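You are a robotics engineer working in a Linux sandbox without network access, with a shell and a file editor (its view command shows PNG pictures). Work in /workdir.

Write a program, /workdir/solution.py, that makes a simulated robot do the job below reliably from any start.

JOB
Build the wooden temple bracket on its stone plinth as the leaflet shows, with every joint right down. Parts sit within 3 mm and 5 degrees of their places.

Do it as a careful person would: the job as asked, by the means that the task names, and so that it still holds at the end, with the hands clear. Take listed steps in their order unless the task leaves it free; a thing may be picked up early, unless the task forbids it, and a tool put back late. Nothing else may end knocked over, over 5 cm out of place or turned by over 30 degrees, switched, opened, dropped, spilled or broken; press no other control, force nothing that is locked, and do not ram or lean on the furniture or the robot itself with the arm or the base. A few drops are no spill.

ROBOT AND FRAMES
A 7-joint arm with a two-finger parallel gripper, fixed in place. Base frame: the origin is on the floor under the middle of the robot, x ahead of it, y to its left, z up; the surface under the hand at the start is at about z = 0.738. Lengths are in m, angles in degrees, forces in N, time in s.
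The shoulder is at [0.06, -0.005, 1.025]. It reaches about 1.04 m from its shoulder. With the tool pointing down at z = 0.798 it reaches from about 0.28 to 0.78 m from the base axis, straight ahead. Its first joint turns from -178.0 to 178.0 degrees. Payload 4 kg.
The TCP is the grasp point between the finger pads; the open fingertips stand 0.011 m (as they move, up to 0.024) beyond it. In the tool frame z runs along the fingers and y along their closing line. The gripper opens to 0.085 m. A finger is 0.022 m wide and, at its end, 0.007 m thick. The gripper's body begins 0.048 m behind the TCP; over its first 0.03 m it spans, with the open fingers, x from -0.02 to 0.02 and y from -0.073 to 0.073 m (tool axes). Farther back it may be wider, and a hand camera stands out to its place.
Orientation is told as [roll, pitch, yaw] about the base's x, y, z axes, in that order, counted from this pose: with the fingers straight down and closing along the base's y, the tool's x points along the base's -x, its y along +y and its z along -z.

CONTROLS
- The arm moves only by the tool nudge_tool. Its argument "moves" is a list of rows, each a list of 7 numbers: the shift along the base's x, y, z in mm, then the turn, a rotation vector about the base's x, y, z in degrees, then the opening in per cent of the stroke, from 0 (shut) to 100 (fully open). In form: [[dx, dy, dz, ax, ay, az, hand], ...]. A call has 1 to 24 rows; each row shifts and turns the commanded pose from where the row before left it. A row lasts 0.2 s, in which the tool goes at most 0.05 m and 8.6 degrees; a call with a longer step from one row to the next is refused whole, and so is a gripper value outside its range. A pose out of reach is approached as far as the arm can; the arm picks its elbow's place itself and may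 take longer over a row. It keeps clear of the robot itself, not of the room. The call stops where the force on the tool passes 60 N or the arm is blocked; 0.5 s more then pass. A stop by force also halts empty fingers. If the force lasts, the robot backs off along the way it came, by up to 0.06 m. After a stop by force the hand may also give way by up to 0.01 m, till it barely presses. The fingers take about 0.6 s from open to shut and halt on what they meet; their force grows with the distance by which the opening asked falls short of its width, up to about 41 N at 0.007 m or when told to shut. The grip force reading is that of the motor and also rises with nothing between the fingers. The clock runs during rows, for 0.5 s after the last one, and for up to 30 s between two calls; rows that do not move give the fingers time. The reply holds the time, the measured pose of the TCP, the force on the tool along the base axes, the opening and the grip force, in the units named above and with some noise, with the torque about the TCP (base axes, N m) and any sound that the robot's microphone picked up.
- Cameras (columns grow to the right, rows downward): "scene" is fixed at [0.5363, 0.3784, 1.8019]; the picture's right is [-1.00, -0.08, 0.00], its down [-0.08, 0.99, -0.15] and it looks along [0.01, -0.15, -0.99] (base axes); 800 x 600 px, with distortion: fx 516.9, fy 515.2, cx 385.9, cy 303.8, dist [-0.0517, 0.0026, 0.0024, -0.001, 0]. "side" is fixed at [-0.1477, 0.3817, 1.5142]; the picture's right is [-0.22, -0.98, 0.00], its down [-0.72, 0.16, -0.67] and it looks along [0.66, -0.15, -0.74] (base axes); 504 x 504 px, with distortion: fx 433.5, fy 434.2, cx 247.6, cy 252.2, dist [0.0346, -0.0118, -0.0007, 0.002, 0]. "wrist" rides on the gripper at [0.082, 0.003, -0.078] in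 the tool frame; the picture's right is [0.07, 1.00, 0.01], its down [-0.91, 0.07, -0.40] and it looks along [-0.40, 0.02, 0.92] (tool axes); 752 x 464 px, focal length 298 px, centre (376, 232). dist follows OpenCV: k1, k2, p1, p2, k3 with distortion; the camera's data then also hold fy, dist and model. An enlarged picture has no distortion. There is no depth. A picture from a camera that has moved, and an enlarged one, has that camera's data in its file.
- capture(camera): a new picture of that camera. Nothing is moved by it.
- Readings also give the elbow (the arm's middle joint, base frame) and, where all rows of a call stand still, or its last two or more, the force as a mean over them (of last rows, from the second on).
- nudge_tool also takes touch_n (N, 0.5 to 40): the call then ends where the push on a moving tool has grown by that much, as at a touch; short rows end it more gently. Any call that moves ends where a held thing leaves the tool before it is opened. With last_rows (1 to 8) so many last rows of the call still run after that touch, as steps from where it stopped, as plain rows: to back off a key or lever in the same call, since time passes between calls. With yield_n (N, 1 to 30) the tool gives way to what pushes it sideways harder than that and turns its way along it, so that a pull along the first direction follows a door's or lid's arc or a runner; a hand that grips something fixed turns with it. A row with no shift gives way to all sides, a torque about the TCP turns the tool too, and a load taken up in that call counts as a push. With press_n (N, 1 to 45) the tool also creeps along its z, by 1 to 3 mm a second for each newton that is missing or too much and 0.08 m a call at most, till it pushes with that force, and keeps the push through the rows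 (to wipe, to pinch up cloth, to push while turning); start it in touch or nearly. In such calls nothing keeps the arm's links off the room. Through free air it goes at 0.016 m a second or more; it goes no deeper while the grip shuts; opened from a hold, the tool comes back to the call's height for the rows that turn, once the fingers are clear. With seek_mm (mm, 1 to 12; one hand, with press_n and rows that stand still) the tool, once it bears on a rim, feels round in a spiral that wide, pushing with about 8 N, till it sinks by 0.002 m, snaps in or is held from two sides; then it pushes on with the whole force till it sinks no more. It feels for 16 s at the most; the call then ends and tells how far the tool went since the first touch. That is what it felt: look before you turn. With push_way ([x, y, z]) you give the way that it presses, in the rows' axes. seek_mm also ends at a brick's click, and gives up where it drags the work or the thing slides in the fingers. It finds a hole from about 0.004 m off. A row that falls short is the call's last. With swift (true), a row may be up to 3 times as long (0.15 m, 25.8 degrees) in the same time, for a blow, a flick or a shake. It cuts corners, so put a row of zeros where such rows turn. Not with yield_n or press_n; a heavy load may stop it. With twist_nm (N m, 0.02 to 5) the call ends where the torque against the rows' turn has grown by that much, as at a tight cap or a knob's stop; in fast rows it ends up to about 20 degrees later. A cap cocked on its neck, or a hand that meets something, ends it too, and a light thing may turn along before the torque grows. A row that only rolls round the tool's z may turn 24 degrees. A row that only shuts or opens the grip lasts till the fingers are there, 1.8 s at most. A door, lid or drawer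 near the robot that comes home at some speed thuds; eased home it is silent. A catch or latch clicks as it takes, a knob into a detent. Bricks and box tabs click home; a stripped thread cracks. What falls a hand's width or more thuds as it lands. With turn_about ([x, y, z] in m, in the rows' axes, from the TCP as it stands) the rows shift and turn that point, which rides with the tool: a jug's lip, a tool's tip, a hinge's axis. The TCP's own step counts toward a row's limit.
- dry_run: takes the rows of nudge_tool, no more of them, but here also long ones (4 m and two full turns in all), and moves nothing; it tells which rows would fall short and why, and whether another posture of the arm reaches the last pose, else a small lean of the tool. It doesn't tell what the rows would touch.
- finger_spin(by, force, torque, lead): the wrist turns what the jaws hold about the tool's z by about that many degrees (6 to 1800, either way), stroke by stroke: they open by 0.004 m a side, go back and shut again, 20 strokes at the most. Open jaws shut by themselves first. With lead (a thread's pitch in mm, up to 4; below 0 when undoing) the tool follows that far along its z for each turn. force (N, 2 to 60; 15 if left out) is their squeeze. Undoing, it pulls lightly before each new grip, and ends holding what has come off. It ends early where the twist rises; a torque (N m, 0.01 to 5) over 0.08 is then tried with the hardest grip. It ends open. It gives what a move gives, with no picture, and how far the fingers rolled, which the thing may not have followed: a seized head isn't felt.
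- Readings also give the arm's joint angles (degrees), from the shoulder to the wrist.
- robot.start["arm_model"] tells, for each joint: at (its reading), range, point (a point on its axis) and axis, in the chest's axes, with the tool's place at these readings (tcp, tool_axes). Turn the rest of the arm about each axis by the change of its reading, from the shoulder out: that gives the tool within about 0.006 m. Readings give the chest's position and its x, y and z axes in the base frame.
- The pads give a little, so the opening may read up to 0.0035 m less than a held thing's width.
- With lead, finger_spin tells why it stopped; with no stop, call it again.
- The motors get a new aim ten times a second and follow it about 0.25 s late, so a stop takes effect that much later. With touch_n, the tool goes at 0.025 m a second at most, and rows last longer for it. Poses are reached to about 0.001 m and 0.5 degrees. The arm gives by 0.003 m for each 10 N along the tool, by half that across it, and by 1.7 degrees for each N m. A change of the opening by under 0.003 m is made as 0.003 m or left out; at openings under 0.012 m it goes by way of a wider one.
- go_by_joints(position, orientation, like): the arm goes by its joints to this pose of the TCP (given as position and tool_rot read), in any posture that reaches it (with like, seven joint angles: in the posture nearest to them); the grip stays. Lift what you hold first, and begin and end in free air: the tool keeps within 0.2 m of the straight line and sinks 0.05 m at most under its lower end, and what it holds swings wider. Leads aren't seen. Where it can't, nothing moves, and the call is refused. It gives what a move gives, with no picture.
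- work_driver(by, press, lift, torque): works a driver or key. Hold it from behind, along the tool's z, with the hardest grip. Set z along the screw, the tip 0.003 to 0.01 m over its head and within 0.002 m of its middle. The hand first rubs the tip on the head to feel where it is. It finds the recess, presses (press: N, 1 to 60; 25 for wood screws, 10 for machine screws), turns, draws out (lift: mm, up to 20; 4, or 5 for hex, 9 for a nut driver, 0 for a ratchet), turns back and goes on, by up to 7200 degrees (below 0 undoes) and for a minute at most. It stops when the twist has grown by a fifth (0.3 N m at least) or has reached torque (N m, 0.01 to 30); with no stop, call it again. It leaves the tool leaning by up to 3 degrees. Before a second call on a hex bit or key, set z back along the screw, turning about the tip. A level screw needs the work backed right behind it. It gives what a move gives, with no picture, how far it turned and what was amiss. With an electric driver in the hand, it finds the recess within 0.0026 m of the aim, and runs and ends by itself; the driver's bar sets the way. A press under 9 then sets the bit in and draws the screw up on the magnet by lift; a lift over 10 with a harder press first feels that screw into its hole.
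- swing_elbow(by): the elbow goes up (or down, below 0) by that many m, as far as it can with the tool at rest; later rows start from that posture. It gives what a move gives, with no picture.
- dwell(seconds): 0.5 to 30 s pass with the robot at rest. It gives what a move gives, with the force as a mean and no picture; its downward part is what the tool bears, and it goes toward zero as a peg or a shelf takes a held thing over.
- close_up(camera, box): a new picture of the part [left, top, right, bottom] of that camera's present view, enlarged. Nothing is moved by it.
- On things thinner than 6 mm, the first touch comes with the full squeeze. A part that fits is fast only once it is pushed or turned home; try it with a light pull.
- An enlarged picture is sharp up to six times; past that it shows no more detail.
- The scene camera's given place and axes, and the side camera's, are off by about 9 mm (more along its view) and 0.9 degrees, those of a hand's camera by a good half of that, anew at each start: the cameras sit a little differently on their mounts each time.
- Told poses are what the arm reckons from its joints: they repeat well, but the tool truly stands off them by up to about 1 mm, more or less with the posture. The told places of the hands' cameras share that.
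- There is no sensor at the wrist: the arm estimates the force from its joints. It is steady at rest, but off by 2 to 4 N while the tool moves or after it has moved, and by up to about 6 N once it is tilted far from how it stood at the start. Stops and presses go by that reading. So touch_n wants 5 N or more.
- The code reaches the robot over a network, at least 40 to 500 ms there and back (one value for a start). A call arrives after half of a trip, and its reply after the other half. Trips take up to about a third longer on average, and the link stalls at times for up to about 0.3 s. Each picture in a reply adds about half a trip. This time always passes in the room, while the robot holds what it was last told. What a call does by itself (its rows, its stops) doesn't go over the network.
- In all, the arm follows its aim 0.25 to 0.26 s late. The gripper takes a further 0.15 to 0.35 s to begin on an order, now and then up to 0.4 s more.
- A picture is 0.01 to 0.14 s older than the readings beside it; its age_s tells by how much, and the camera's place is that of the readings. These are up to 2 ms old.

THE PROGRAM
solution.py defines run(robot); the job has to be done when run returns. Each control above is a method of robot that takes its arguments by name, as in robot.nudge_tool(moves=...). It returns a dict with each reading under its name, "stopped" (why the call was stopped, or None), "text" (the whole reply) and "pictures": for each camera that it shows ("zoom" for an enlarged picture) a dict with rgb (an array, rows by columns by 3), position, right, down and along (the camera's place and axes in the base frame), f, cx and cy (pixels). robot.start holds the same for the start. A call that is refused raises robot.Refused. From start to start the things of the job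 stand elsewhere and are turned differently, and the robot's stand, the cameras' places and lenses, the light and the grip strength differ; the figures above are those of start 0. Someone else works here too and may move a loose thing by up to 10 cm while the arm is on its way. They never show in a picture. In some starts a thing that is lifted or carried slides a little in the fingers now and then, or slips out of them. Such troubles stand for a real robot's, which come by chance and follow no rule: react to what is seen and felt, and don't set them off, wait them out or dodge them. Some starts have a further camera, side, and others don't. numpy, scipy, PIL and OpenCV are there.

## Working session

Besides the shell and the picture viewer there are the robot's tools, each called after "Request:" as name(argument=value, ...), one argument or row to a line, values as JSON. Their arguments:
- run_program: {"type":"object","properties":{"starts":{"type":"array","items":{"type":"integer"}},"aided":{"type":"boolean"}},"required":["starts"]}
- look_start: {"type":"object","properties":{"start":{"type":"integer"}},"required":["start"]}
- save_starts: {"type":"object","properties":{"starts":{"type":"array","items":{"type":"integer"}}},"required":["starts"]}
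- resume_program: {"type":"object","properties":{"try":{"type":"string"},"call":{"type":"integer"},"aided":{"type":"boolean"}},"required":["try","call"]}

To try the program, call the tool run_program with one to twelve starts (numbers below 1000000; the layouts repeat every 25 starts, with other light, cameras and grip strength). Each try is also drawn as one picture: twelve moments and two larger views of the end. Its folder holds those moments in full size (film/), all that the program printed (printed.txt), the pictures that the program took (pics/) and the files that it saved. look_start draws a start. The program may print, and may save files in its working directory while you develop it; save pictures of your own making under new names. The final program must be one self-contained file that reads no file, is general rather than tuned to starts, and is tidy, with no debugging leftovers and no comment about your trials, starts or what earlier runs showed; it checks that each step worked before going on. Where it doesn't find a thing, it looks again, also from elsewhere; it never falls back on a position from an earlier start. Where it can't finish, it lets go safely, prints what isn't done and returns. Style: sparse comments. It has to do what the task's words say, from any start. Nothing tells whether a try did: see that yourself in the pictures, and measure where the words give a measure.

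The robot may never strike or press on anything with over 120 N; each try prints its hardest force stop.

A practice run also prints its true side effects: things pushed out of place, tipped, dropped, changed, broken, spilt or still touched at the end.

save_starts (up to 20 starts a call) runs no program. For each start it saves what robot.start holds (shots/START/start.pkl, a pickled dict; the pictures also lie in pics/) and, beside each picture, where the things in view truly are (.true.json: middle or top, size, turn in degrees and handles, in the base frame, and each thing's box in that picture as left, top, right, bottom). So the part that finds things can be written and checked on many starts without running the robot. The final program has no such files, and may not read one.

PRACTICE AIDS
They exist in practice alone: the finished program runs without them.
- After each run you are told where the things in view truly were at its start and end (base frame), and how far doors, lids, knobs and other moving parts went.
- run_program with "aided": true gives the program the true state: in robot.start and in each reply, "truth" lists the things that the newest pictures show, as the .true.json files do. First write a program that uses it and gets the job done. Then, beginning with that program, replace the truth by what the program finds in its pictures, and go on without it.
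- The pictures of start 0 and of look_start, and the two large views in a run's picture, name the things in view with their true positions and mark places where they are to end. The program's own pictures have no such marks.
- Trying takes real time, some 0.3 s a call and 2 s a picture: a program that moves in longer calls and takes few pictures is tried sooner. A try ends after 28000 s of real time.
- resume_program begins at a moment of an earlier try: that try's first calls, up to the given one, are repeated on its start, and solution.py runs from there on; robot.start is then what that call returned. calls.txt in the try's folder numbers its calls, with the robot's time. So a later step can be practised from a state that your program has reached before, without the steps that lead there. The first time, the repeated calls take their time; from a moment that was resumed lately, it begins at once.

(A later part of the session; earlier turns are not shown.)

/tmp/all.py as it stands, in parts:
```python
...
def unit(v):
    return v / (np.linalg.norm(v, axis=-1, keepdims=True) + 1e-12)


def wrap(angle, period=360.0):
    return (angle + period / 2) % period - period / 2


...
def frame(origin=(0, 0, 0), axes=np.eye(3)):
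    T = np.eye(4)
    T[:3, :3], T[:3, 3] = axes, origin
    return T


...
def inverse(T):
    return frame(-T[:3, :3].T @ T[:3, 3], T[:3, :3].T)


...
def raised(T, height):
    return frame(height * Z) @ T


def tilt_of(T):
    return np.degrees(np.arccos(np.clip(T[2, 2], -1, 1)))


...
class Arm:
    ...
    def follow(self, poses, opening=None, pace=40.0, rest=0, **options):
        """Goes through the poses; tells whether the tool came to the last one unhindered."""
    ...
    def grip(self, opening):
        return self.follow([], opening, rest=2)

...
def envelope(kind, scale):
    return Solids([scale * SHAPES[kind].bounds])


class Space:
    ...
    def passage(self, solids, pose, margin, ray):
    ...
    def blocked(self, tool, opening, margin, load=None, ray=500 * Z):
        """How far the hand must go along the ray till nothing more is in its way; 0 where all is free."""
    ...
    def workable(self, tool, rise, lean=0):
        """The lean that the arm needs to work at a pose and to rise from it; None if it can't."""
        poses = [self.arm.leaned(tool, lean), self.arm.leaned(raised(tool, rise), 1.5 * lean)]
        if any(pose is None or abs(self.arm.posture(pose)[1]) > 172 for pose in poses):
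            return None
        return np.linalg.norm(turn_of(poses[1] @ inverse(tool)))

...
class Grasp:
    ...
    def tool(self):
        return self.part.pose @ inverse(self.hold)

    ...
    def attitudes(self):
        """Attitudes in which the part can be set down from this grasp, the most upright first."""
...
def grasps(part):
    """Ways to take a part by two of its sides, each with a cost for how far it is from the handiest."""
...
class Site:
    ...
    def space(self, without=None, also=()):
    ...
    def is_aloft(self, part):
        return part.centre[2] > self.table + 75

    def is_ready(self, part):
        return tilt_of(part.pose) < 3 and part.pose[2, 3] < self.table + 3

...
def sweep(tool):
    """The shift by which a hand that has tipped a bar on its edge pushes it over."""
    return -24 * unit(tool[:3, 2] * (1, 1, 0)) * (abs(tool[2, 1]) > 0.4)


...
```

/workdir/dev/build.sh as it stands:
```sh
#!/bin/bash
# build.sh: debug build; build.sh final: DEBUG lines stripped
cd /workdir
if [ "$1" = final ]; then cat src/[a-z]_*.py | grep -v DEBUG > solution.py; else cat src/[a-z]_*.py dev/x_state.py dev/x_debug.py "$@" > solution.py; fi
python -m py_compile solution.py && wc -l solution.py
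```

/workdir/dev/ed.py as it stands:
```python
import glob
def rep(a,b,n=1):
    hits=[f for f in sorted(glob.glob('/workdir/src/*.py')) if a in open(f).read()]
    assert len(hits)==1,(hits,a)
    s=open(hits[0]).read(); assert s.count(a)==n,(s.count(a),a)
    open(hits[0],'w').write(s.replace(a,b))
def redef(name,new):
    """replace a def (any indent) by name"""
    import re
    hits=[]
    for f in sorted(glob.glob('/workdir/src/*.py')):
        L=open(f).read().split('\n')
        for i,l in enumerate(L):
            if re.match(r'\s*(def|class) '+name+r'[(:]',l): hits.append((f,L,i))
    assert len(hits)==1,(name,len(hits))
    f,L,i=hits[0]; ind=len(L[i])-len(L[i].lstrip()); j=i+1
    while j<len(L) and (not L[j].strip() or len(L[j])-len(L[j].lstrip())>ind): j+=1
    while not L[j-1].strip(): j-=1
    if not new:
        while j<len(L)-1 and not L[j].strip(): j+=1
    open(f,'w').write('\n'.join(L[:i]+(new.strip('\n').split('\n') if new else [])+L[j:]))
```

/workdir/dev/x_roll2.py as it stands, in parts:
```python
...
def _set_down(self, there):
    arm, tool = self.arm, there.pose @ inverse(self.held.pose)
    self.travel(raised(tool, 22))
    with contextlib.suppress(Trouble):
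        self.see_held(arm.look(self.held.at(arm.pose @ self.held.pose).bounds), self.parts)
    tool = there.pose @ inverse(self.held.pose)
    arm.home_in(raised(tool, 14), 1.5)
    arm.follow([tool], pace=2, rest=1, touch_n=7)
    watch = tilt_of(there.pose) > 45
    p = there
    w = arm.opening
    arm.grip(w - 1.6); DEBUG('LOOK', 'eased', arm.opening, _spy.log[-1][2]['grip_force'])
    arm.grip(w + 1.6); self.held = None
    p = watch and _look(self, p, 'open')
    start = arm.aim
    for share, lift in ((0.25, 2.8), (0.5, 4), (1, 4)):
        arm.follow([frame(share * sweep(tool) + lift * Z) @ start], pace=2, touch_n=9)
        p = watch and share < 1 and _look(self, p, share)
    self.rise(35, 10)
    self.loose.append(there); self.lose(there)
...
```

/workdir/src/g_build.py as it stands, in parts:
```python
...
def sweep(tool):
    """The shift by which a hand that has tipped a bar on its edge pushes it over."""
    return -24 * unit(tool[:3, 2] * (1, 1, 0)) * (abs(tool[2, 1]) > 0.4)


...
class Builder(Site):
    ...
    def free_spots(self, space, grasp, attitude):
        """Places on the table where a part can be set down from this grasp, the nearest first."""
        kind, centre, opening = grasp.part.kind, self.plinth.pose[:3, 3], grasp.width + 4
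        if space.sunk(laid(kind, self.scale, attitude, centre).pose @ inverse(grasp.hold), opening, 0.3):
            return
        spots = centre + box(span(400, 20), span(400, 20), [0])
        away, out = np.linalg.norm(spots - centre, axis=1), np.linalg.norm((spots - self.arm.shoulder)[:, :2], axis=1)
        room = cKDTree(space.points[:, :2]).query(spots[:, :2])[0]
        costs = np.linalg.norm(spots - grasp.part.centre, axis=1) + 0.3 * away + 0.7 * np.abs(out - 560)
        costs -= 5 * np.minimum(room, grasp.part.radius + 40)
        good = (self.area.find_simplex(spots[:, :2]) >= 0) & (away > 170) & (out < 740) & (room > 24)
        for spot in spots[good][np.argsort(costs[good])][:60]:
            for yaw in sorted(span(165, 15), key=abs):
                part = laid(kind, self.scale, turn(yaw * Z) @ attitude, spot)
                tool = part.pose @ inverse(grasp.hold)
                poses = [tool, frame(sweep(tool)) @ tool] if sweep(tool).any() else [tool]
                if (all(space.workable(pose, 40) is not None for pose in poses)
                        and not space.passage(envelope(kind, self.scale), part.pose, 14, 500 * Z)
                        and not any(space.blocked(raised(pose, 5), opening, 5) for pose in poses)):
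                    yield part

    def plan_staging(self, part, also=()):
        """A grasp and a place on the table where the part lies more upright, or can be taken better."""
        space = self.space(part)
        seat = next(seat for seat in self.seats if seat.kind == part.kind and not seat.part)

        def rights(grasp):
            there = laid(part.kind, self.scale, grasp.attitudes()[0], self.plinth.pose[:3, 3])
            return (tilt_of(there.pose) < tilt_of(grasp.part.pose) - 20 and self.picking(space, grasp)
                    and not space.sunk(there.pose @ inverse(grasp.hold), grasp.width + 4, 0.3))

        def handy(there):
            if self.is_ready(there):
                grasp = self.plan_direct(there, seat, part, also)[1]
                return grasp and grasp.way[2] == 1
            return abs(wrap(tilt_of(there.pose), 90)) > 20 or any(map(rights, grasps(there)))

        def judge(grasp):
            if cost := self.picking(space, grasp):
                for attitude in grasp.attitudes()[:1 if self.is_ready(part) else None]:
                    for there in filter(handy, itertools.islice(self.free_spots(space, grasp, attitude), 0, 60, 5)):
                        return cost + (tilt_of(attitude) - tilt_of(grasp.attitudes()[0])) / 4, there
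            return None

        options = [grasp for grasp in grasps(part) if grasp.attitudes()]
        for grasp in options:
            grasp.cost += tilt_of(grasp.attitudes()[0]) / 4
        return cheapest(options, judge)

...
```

```bash
cd /workdir/dev; cat > e.py <<'E'
from ed import *
rep("return -24 * unit(tool[:3, 2] * (1, 1, 0))", "return -38 * unit(tool[:3, 2] * (1, 1, 0))")
rep('''        arm.follow([tool], pace=2, rest=1, touch_n=7)
        arm.grip(arm.opening + (3.2 if sweep(tool).any() else 10))
        self.held = None
        if sweep(tool).any():
            arc = [share * sweep(tool) + lift * Z for share, lift in ((0.25, 2.8), (0.5, 4), (1, 4))]
            arm.follow([frame(shift) @ arm.aim for shift in arc], pace=2, touch_n=9)
''','''        arm.follow([raised(tool, -0.5)], pace=2, rest=1, touch_n=8)
        if sweep(tool).any():
            arm.follow([frame(sweep(tool)) @ arm.aim], arm.opening + 4, pace=9)
        else:
            arm.grip(arm.opening + 10)
        self.held = None
''')
rep('''                tool = part.pose @ inverse(grasp.hold)
                poses = [tool, frame(sweep(tool)) @ tool] if sweep(tool).any() else [tool]
                if (all(space.workable(pose, 40) is not None for pose in poses)
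                        and not space.passage(envelope(kind, self.scale), part.pose, 14, 500 * Z)
                        and not any(space.blocked(raised(pose, 5), opening, 5) for pose in poses)):
                    yield part
''','''                tool, hull = part.pose @ inverse(grasp.hold), envelope(kind, self.scale)
                poses = [tool, frame(sweep(tool)) @ tool] if sweep(tool).any() else [tool]
                if (all(space.workable(pose, 40) is not None for pose in poses)
                        and not space.passage(hull, frame(sweep(tool) / 4) @ part.pose, 14, 500 * Z)
                        and not space.passage(hull, frame(sweep(tool) / 2) @ part.pose, 14, 500 * Z)
                        and not any(space.blocked(raised(pose, 5), opening, 5) for pose in poses)):
                    yield part
''')
rep('''            return abs(wrap(tilt_of(there.pose), 90)) > 20 or any(map(rights, grasps(there)))
''','''            gains = stuck or tilt_of(there.pose) < tilt_of(part.pose) - 20
            return abs(wrap(tilt_of(there.pose), 90)) > 20 or gains and any(map(rights, grasps(there)))
''')
rep('''        options = [grasp for grasp in grasps(part) if grasp.attitudes()]
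''','''        options = [grasp for grasp in grasps(part) if grasp.attitudes()]
        stuck = self.is_ready(part) or self.is_aloft(part) or not any(map(rights, options))
''')
E
python e.py; cd ..; dev/build.sh; cat src/d_find.py
```

```text
2413 solution.py


HUES = {"wood": (-66, 34), "red": (-2, 30), "blue": (132, 40), "green": (-146, 34)}


def chroma(rgb):
    logs = np.log(rgb.astype(np.float32) + 8)
    return logs[..., ::2] - logs[..., 1:2]


def colour_masks(rgb, grey, least=0.16):
    red, blue = np.moveaxis(chroma(rgb) - grey, -1, 0)
    hue, vivid = heading([red, blue]), np.hypot(red, blue) > least
    return {name: vivid & (np.abs(wrap(hue - middle)) < half) for name, (middle, half) in HUES.items()}


def tinged(rgb, grey, colour):
    masks = colour_masks(rgb, grey, 0.11)
    return masks["wood"] | masks["red"] if colour in ("wood", "red") else masks[colour]


def grey_of(view, table_points):
    """The colour that the bare table has in this view."""
    points = table_points[view.shows(table_points)]
    colours = view.sample(view.project(points)) if len(points) > 20 else view.rgb[::8, ::8].reshape(-1, 3)
    return np.median(chroma(colours), axis=0)


def fan(centre, azimuths, radii):
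    return np.array([centre + apply(turn(azimuth * Z), radius * X) for azimuth in azimuths for radius in radii])


def tenons_in(view, grey, centre, reach):
    """The plinth's foot for each patch of wood that could be its tenon."""
    masks = colour_masks(cv2.GaussianBlur(view.rgb, (0, 0), 0.8), grey)
    vivid = np.any(list(masks.values()), axis=0)
    _, _, stats, middles = cv2.connectedComponentsWithStats((masks["wood"] | masks["red"]).astype(np.uint8))
    for stat, middle in zip(stats[1:], middles[1:]):
        foot = view.ground(middle, centre[2] + 42) - 42 * Z
        width, height, side = np.array([stat[2], stat[3], np.sqrt(stat[4])]) * view.pixel_size(foot + 42 * Z)
        if not 10 < side < 34 or max(width, height) > 1.8 * side or np.linalg.norm(foot - centre) > reach:
            continue
        ring = fan(foot + SLAB * Z, range(0, 360, 15), (36, 48))
        ring = view.project(ring[view.shows(ring)]).astype(int)
        if len(ring) >= 36 and vivid[ring[:, 1], ring[:, 0]].mean() <= 0.3:
            yield foot


def plinths_in(view, grey, centre, reach):
    for foot in tenons_in(view, grey, centre, reach):
        trials = [Part("plinth", frame(foot) @ turn(yaw * Z), scale)
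                  for yaw in range(0, 90, 15) for scale in (0.87, 0.93, 0.99, 1.05, 1.11)]
        best = max(trials, key=lambda part: search([view], loose(part, 1, 1), [3, 3, 0, 0, 0, 8], 3.0))
        fit([view], [best], [loose(best, 5, 5, 0, 0.7), ScaleFreedom([best], 0.05)], rounds=(2.5, 1.5, 0.8))
        if best.quality > 0.35:
            yield best


def find_plinth(views, table_points):
    """The plinth that most views agree on."""
    found = [part for view in views
             for part in plinths_in(view, grey_of(view, table_points), table_points.mean(0), 500)]
    backing = [sum(other.quality - 0.3 for other in found if mismatch(part, other) < 30) for part in found]
    if max(backing, default=0) < 0.5:
        return None
    leader = found[int(np.argmax(backing))]
    best = max((part for part in found if mismatch(part, leader) < 30), key=lambda part: part.quality)
    return best.at(levelled(best.pose))


def aim_camera(view, seen, true):
    """Corrects a camera's mount so that things seen at some places come to lie at their true ones."""
    pixels = view.project(seen)

    def errors(twist):
        view.mount.error = frame(12 * twist[:3]) @ turn(0.7 * twist[3:])
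        return np.r_[(view.project(true) - pixels).ravel() * view.pixel_size(true[0]), twist]

    errors(least_squares(errors, np.zeros(6), loss="soft_l1", f_scale=3).x)


def plaque_shares(plinth, views, table_points, others):
    """For each side of the plinth, how much of the plaque's place is golden; NaN for a side not seen."""
    shares = np.full(4, np.nan)
    for view, side in itertools.product(views, range(4)):
        spin = turn(90 * side * Z)
        points = plinth.world(apply(spin, box(span(30, 3), [-66], (10, 12, 14))))
        seen = view.shows(points, [plinth, *others])
        if seen.mean() > 0.3 and unit(view.eye - points.mean(0)) @ (plinth.pose @ spin)[:3, 1] < -0.2:
            golden = colour_masks(view.sample(view.project(points[seen])), grey_of(view, table_points))["wood"]
            shares[side] = np.fmax(shares[side], golden.mean())
    return shares


def laid(kind, scale, attitude, spot):
    """A part with that attitude, lying on the spot."""
    part = Part(kind, attitude, scale)
    return part.at(frame(spot - np.r_[part.centre[:2], part.corners[:, 2].min()]) @ attitude)


def widened(mask, size):
    return cv2.dilate(mask, np.ones((size, size)))


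def opened(mask, size):
    return cv2.morphologyEx(mask, cv2.MORPH_OPEN, np.ones((size, size)))


def closed(mask, size):
    return cv2.morphologyEx(mask, cv2.MORPH_CLOSE, np.ones((size, size)))


class Plan:
    """A view laid flat at one height: the patches of colour that no known part accounts for."""

    CELL = 2.0

    def __init__(self, view, grey, centre, reach, known, clutter):
        self.view, self.grey = view, grey
        self.origin, self.cells = centre - reach * (X + Y), int(2 * reach / self.CELL)
        quad = self.cells / 2 + np.float32([(-9, -9), (9, -9), (9, 9), (-9, 9)])
        self.warp = cv2.getPerspectiveTransform(quad, view.project(self.place(quad)).astype(np.float32))
        masks = colour_masks(cv2.GaussianBlur(view.rgb, (0, 0), 0.8), grey)
        masks = {colour: self.flat(mask, 0) for colour, mask in masks.items()}
        pegs, floor = widened(masks["wood"], 3), widened(opened(masks["wood"] | masks["red"], 45), 3)
        self.masks = {colour: (mask if colour == "wood" else closed(mask | pegs & closed(mask, 11), 5)) & (1 - floor)
                      for colour, mask in masks.items()}
        self.hidden = self.flat(view.silhouette([]), 1)
        tall = clutter[clutter[:, 2] > centre[2] + 70]
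        for cell in (view.ground(view.project(tall[view.shows(tall)]), centre[2]) - self.origin)[:, :2] / self.CELL:
            cv2.circle(self.hidden, cell.astype(int).tolist(), 7, 1, -1)
        self.account_for(known)

    def place(self, cells):
        return self.origin + np.asarray(cells) * self.CELL @ np.eye(2, 3)

    def flat(self, mask, outside):
        return cv2.warpPerspective(mask.astype(np.uint8), self.warp, (self.cells, self.cells), borderValue=outside,
                                   flags=cv2.WARP_INVERSE_MAP | cv2.INTER_NEAREST)

    def account_for(self, parts):
        self.hidden |= widened(self.flat(self.view.silhouette(parts), 0), 3)

    def patches(self, colour):
        mask = opened(self.masks[colour] & (1 - self.hidden), 3)
        gap, most = (7, 25000) if colour in ("blue", "green") else (1, 8000)
        labels = cv2.connectedComponents(widened(mask, gap))[1] * mask
        areas = np.bincount(labels.ravel()) * self.CELL ** 2
        return [np.argwhere(labels == k)[:, ::-1] for k in range(1, len(areas)) if 250 < areas[k] < most]

    def match(self, patch, parts):
        """Shifts each part till its outline best covers the patch; gives the scores."""
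        half = int(1.2 * parts[0].radius / self.CELL) + 5
        corner = patch.min(0) - 3 * half // 2
        size = np.ptp(patch, axis=0) + 3 * half + 1
        value = 0.55 * cv2.getRectSubPix(self.hidden, size, corner + (size - 1) / 2).astype(np.float32)
        value[tuple((patch - corner).T[::-1])] = 1
        scores = []
        for part in parts:
            shadow = self.view.ground(self.view.project(part.world(part.shape.body.corners)), self.origin[2])
            middle = (shadow.min(0) + shadow.max(0)) / 2
            outline = cv2.convexHull((8 * ((shadow - middle)[:, :2] / self.CELL + half)).astype(np.int32))
            inner = cv2.fillConvexPoly(np.zeros((2 * half + 1,) * 2, np.float32), outline, 1, shift=3)
            rim = widened(inner, 9) - inner
            table = cv2.matchTemplate(value, inner / inner.sum() - 0.4 * rim / rim.sum(), cv2.TM_CCORR)
            _, score, _, cell = cv2.minMaxLoc(table)
            part.pose = frame(self.place(corner + cell + half) - middle) @ part.pose
            scores.append(score)
        return np.array(scores)


def colours_at(views, part, spots, others):
    """The colours that the views show at some spots of a part."""
    points, colours = part.world(spots), [np.zeros((0, 3))]
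    for view in filter(lambda v: v.frames(part), views):
        seen = view.shows(points, view.near(part, [part, *others]))
        if seen.any():
            colours.append(view.sample(view.project(points[seen])))
    return np.vstack(colours)


class Palette:
    """The colours of the table and of the parts as the hand's camera shows them."""

    def __init__(self, views, parts, table_points):
        self.grey, self.tints = np.median([grey_of(view, table_points) for view in views], axis=0), {}
        for colour, (hue, _) in HUES.items():
            seen = [colours_at(views, p, p.shape.spots[0][1], parts) for p in parts if p.shape.colour == colour]
            usual = 0.5 * apply(turn(hue * Z), X)[:2]
            self.tints[colour] = np.median(chroma(np.vstack(seen)), axis=0) - self.grey if any(map(len, seen)) else usual

    def mask(self, rgb, colour):
        tints, tint = chroma(rgb) - self.grey, self.tints[colour]
        vivid, like = (0.6, 0.96) if colour == "wood" else (0.4, 0.87)
        return (tints @ tint > vivid * tint @ tint) & (unit(tints) @ unit(tint) > like)


def colour_agreement(views, grey, part, others):
    """The share of a part in sight that has its colour, for its body or its pegs, whichever is worse."""
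    hits = [tinged(colours_at(views, part, spots, others), grey, colour) for colour, spots in part.shape.spots]
    return min((hit.mean() for hit in hits if len(hit) >= 8), default=0.0)


def guesses(plan, patch, kind, scale, level):
    shape, spot = SHAPES[kind], np.r_[plan.place(patch.mean(0))[:2], level]
    period, step = (180, 3) if shape.is_bar else (30, 30) if kind == "column" else (90, 10)
    parts = [laid(kind, scale, turn(yaw * Z), spot) for yaw in range(0, period, step)]
    scores = plan.match(patch, parts)
    best = parts[scores.argmax()]
    return [best.at(best.pose @ turn(yaw * Z)) for yaw in range(0, shape.symmetry, period) if scores.max() > 0.5]


def settle(views, part, others, reach, size_doubt=0.0):
    """Fits a part that lies on a level top, from a rough guess; a bar may be farther off along its length."""
    along, yaw = (reach + 9, 3) if part.shape.is_bar else (reach, 15)
    search(views, loose(part, 1, 1), [along, reach, 0, 0, 0, yaw], 1.4, others)
    scale = part.scale
    fit(views, [part], [loose(part, 3, 8), ScaleFreedom([part], size_doubt)], others, rounds=(1.2, 0.6))
    part.scale = scale


def identify(plan, close_views, wanted, scale, level, known):
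    """Finds upright parts of the wanted kinds in a plan; close_views gives the pictures to judge a place by."""
    found, refused = [], set()
    for colour in HUES:
        kinds = [kind for kind in SHAPES if kind in wanted and SHAPES[kind].colour == colour]
        while kinds and (patches := [p for p in plan.patches(colour) if p.tobytes() not in refused]):
            patch, others = patches[0], known + found
            refused.add(patch.tobytes())
            if np.hypot(*plan.place(patch.mean(0))[:2]) > 1000:
                continue
            trials = [part for kind in kinds for part in guesses(plan, patch, kind, scale, level)]
            views = close_views(np.vstack([part.bounds for part in trials])) if trials else []
            for part in trials:
                settle(views, part, others, 5, 0.01)
                part.quality *= min(1, 0.5 + 0.7 * colour_agreement(views, plan.grey, part, others), part.evidence / 12)
            best = max(trials, key=lambda part: part.quality + 0.0003 * part.radius, default=None)
            DEBUG and DEBUG('identify', trials)
            if best and best.quality > 0.62 and not any(other.holds(best.centre) for other in others):
                found.append(best)
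                plan.account_for([best])
    return found


def lumps(views, palette, colour, centre, radius, table, known):
    """Lumps of space, on or near the table or a known part, that have this colour in all views and are new."""
    step = max(radius / 40, 2.0)
    grid = centre + np.stack(np.meshgrid(*[span(radius, step)] * 3), -1)
    points = grid.reshape(-1, 3)
    votes, coloured = np.zeros(len(points), int), []
    for view in views:
        mask = opened(palette.mask(cv2.GaussianBlur(view.rgb, (0, 0), 1.2), colour).astype(np.uint8), 3)
        unknown = mask & (1 - widened(view.silhouette(known), 5))
        cells = tuple(np.clip(view.project(points) + 1.5, 0, view.size + 1).astype(int).T[::-1])
        votes += np.pad(unknown, 1)[cells]
        coloured.append(np.pad(widened(mask, 3), 1)[cells] > 0)
    filled = (votes >= 2) & (points[:, 2] > table + 2)
    aloft = filled & (points[:, 2] > table + 60)
    filled[aloft] = cKDTree(np.vstack([p.world(p.shape.skin[::5]) for p in known])).query(points[aloft])[0] < 60
    for view, hits in zip(views, coloured):
        doubtful = filled & ~hits
        filled[doubtful] = ~view.shows(points[doubtful], known)
    labels, count = ndimage.label(ndimage.binary_dilation(filled.reshape(grid.shape[:3])))
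    found = [points[filled][labels.ravel()[filled] == k] for k in range(1, count + 1)]
    return [lump for lump in found if 2500 < len(lump) * step ** 3 < 1e6]


def attitudes_for(lump, kind, level):
    """Attitudes to try for a part that makes this lump: those on a level top, or the leaning ones."""
    shape = SHAPES[kind]
    if shape.is_bar:
        axis = np.linalg.eigh(np.cov(lump.T))[1][:, 2]
        lying = turn(heading(axis) * Z) @ turn(-np.degrees(np.arcsin(axis[2])) * Y)
        return [lying @ turn(roll * X) for roll in np.arange(0, 360, 22.5) if (roll % 90 == 0) == level]
    if level:
        tilts = {0: 180, 90: 30} if kind == "column" else {0: 180, 63: 90, 90: 90, 180: 180}
    else:
        tilts = {22: 45, 45: 30, 68: 22.5, 90: 22.5, 112: 22.5, 135: 30, 158: 45}
    return [turn(yaw * Z) @ turn(tilt * Y) @ turn(spin * Z) for tilt, step in tilts.items()
            for spin in np.arange(0, shape.symmetry, step) for yaw in range(0, 360 if tilt % 180 else shape.symmetry, 30)]


def recognise(views, grey, lump, kinds, scale, table, known):
    """The part that best accounts for a lump, however it lies; None if there is none."""
    results = []
    for level in (True, False):
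        trials = {}
        for kind in kinds:
            for attitude in attitudes_for(lump, kind, level):
                part = laid(kind, scale, attitude, np.r_[lump.mean(0)[:2], table])
                part.pose = raised(part.pose, max(lump[:, 2].mean() - part.centre[2] - 3, 0))
                axes, tip = frame(part.centre), 0 if level else 8
                reach, step = [6, 6, 9, tip, tip, 15], part.radius / (12 if level else 8)
                if part.shape.is_bar:
                    axes, step = frame(part.centre, attitude[:3, :3]), 3.5
                    hidden = np.clip(part.radius - np.ptp(lump @ attitude[:3, 0]) / 2, 0, 40)
                    reach = [14 + hidden, 7, 7, 0, 4, 4]
                trials[part] = search(views, Freedom([part], axes, [1] * 6), reach, step, known)
        for part in sorted(trials, key=trials.get, reverse=True)[:12 if level else 30]:
            fit(views, [part], [loose(part, 5, 10, 5, 8)], known, rounds=(2.5, 1.5, 0.8, 0.4))
            skin = part.world(part.shape.skin)
            sunk = max([table - skin[:, 2].min()] + [-np.percentile(p.shape.distance(p.local(skin)), 10) for p in known])
            part.quality *= min(1, 0.4 + 0.7 * colour_agreement(views, grey, part, known), part.evidence / 40)
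            results += [part] * bool(sunk < 3)
        results.sort(key=lambda part: -part.quality)
        DEBUG and DEBUG('recognise', len(lump), [(p.quality, round(tilt_of(p.pose))) for p in results[:6]], view=views, parts=results[:1])
        if results and results[0].quality > (0.78 if level else 0.65):
            return results[0]
    return None


def stereo_points(first, second, table):
    """Places in space of the marks that two views both show."""
    pictures = [cv2.cvtColor(v.rgb, cv2.COLOR_RGB2GRAY) for v in (first, second)]
    marks = cv2.goodFeaturesToTrack(pictures[0], 2500, 0.004, 4, blockSize=5).reshape(-1, 2)
    marks = marks[first.shows(first.eye + 300 * first.rays(marks))]
    quad = (first.centre + 60 * np.array([(-1, -1), (1, -1), (1, 1), (-1, 1)])).astype(np.float32)
    points, likeness = np.zeros((len(marks), 3)), np.zeros(len(marks))
    window = (marks[:, None] + box(span(5, 1), span(5, 1), [0])[:, :2]).astype(np.float32)

    def patches(picture, shift):
        values = cv2.remap(picture, window + shift[:, None], None, cv2.INTER_LINEAR).astype(float)
        return unit(values - values.mean(1, keepdims=True))

    for height in (30, 110, 170, 220):
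        plane = cv2.getPerspectiveTransform(quad, second.project(first.ground(quad, table + height)).astype(np.float32))
        warped = cv2.warpPerspective(pictures[1], plane, tuple(first.size), flags=cv2.WARP_INVERSE_MAP | 1)
        moved = cv2.calcOpticalFlowPyrLK(pictures[0], warped, marks, None, winSize=(13, 13), maxLevel=2)[0]
        a, b = first.rays(marks), second.rays(cv2.perspectiveTransform(moved[None], plane)[0])
        base, normal = second.eye - first.eye, np.cross(a, b)
        depth = (np.cross(base, b) * normal).sum(1) / ((normal ** 2).sum(1) + 1e-12)
        meet = np.abs(unit(normal) @ base) < 0.6 * depth / first.f
        score = (patches(pictures[0], 0 * marks) * patches(warped, moved - marks)).sum(1) * meet
        better = score > likeness
        points[better], likeness[better] = (first.eye + depth[:, None] * a)[better], score[better]
    return points[likeness > 0.85]


def find_clutter(views, table):
    """Points on whatever stands on the table, from a row of views."""
    pairs = list(zip(views, views[1:])) + list(zip(views[1:], views))
    points = np.vstack([stereo_points(a, b, table) for a, b in pairs])
    return crowded(points[(np.abs(points[:, 2] - table - 166) < 154) & (np.hypot(*points.T[:2]) < 1150)])


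def crowded(points):
    return points[cKDTree(points).query_ball_point(points, 25, return_length=True) >= 6]
```

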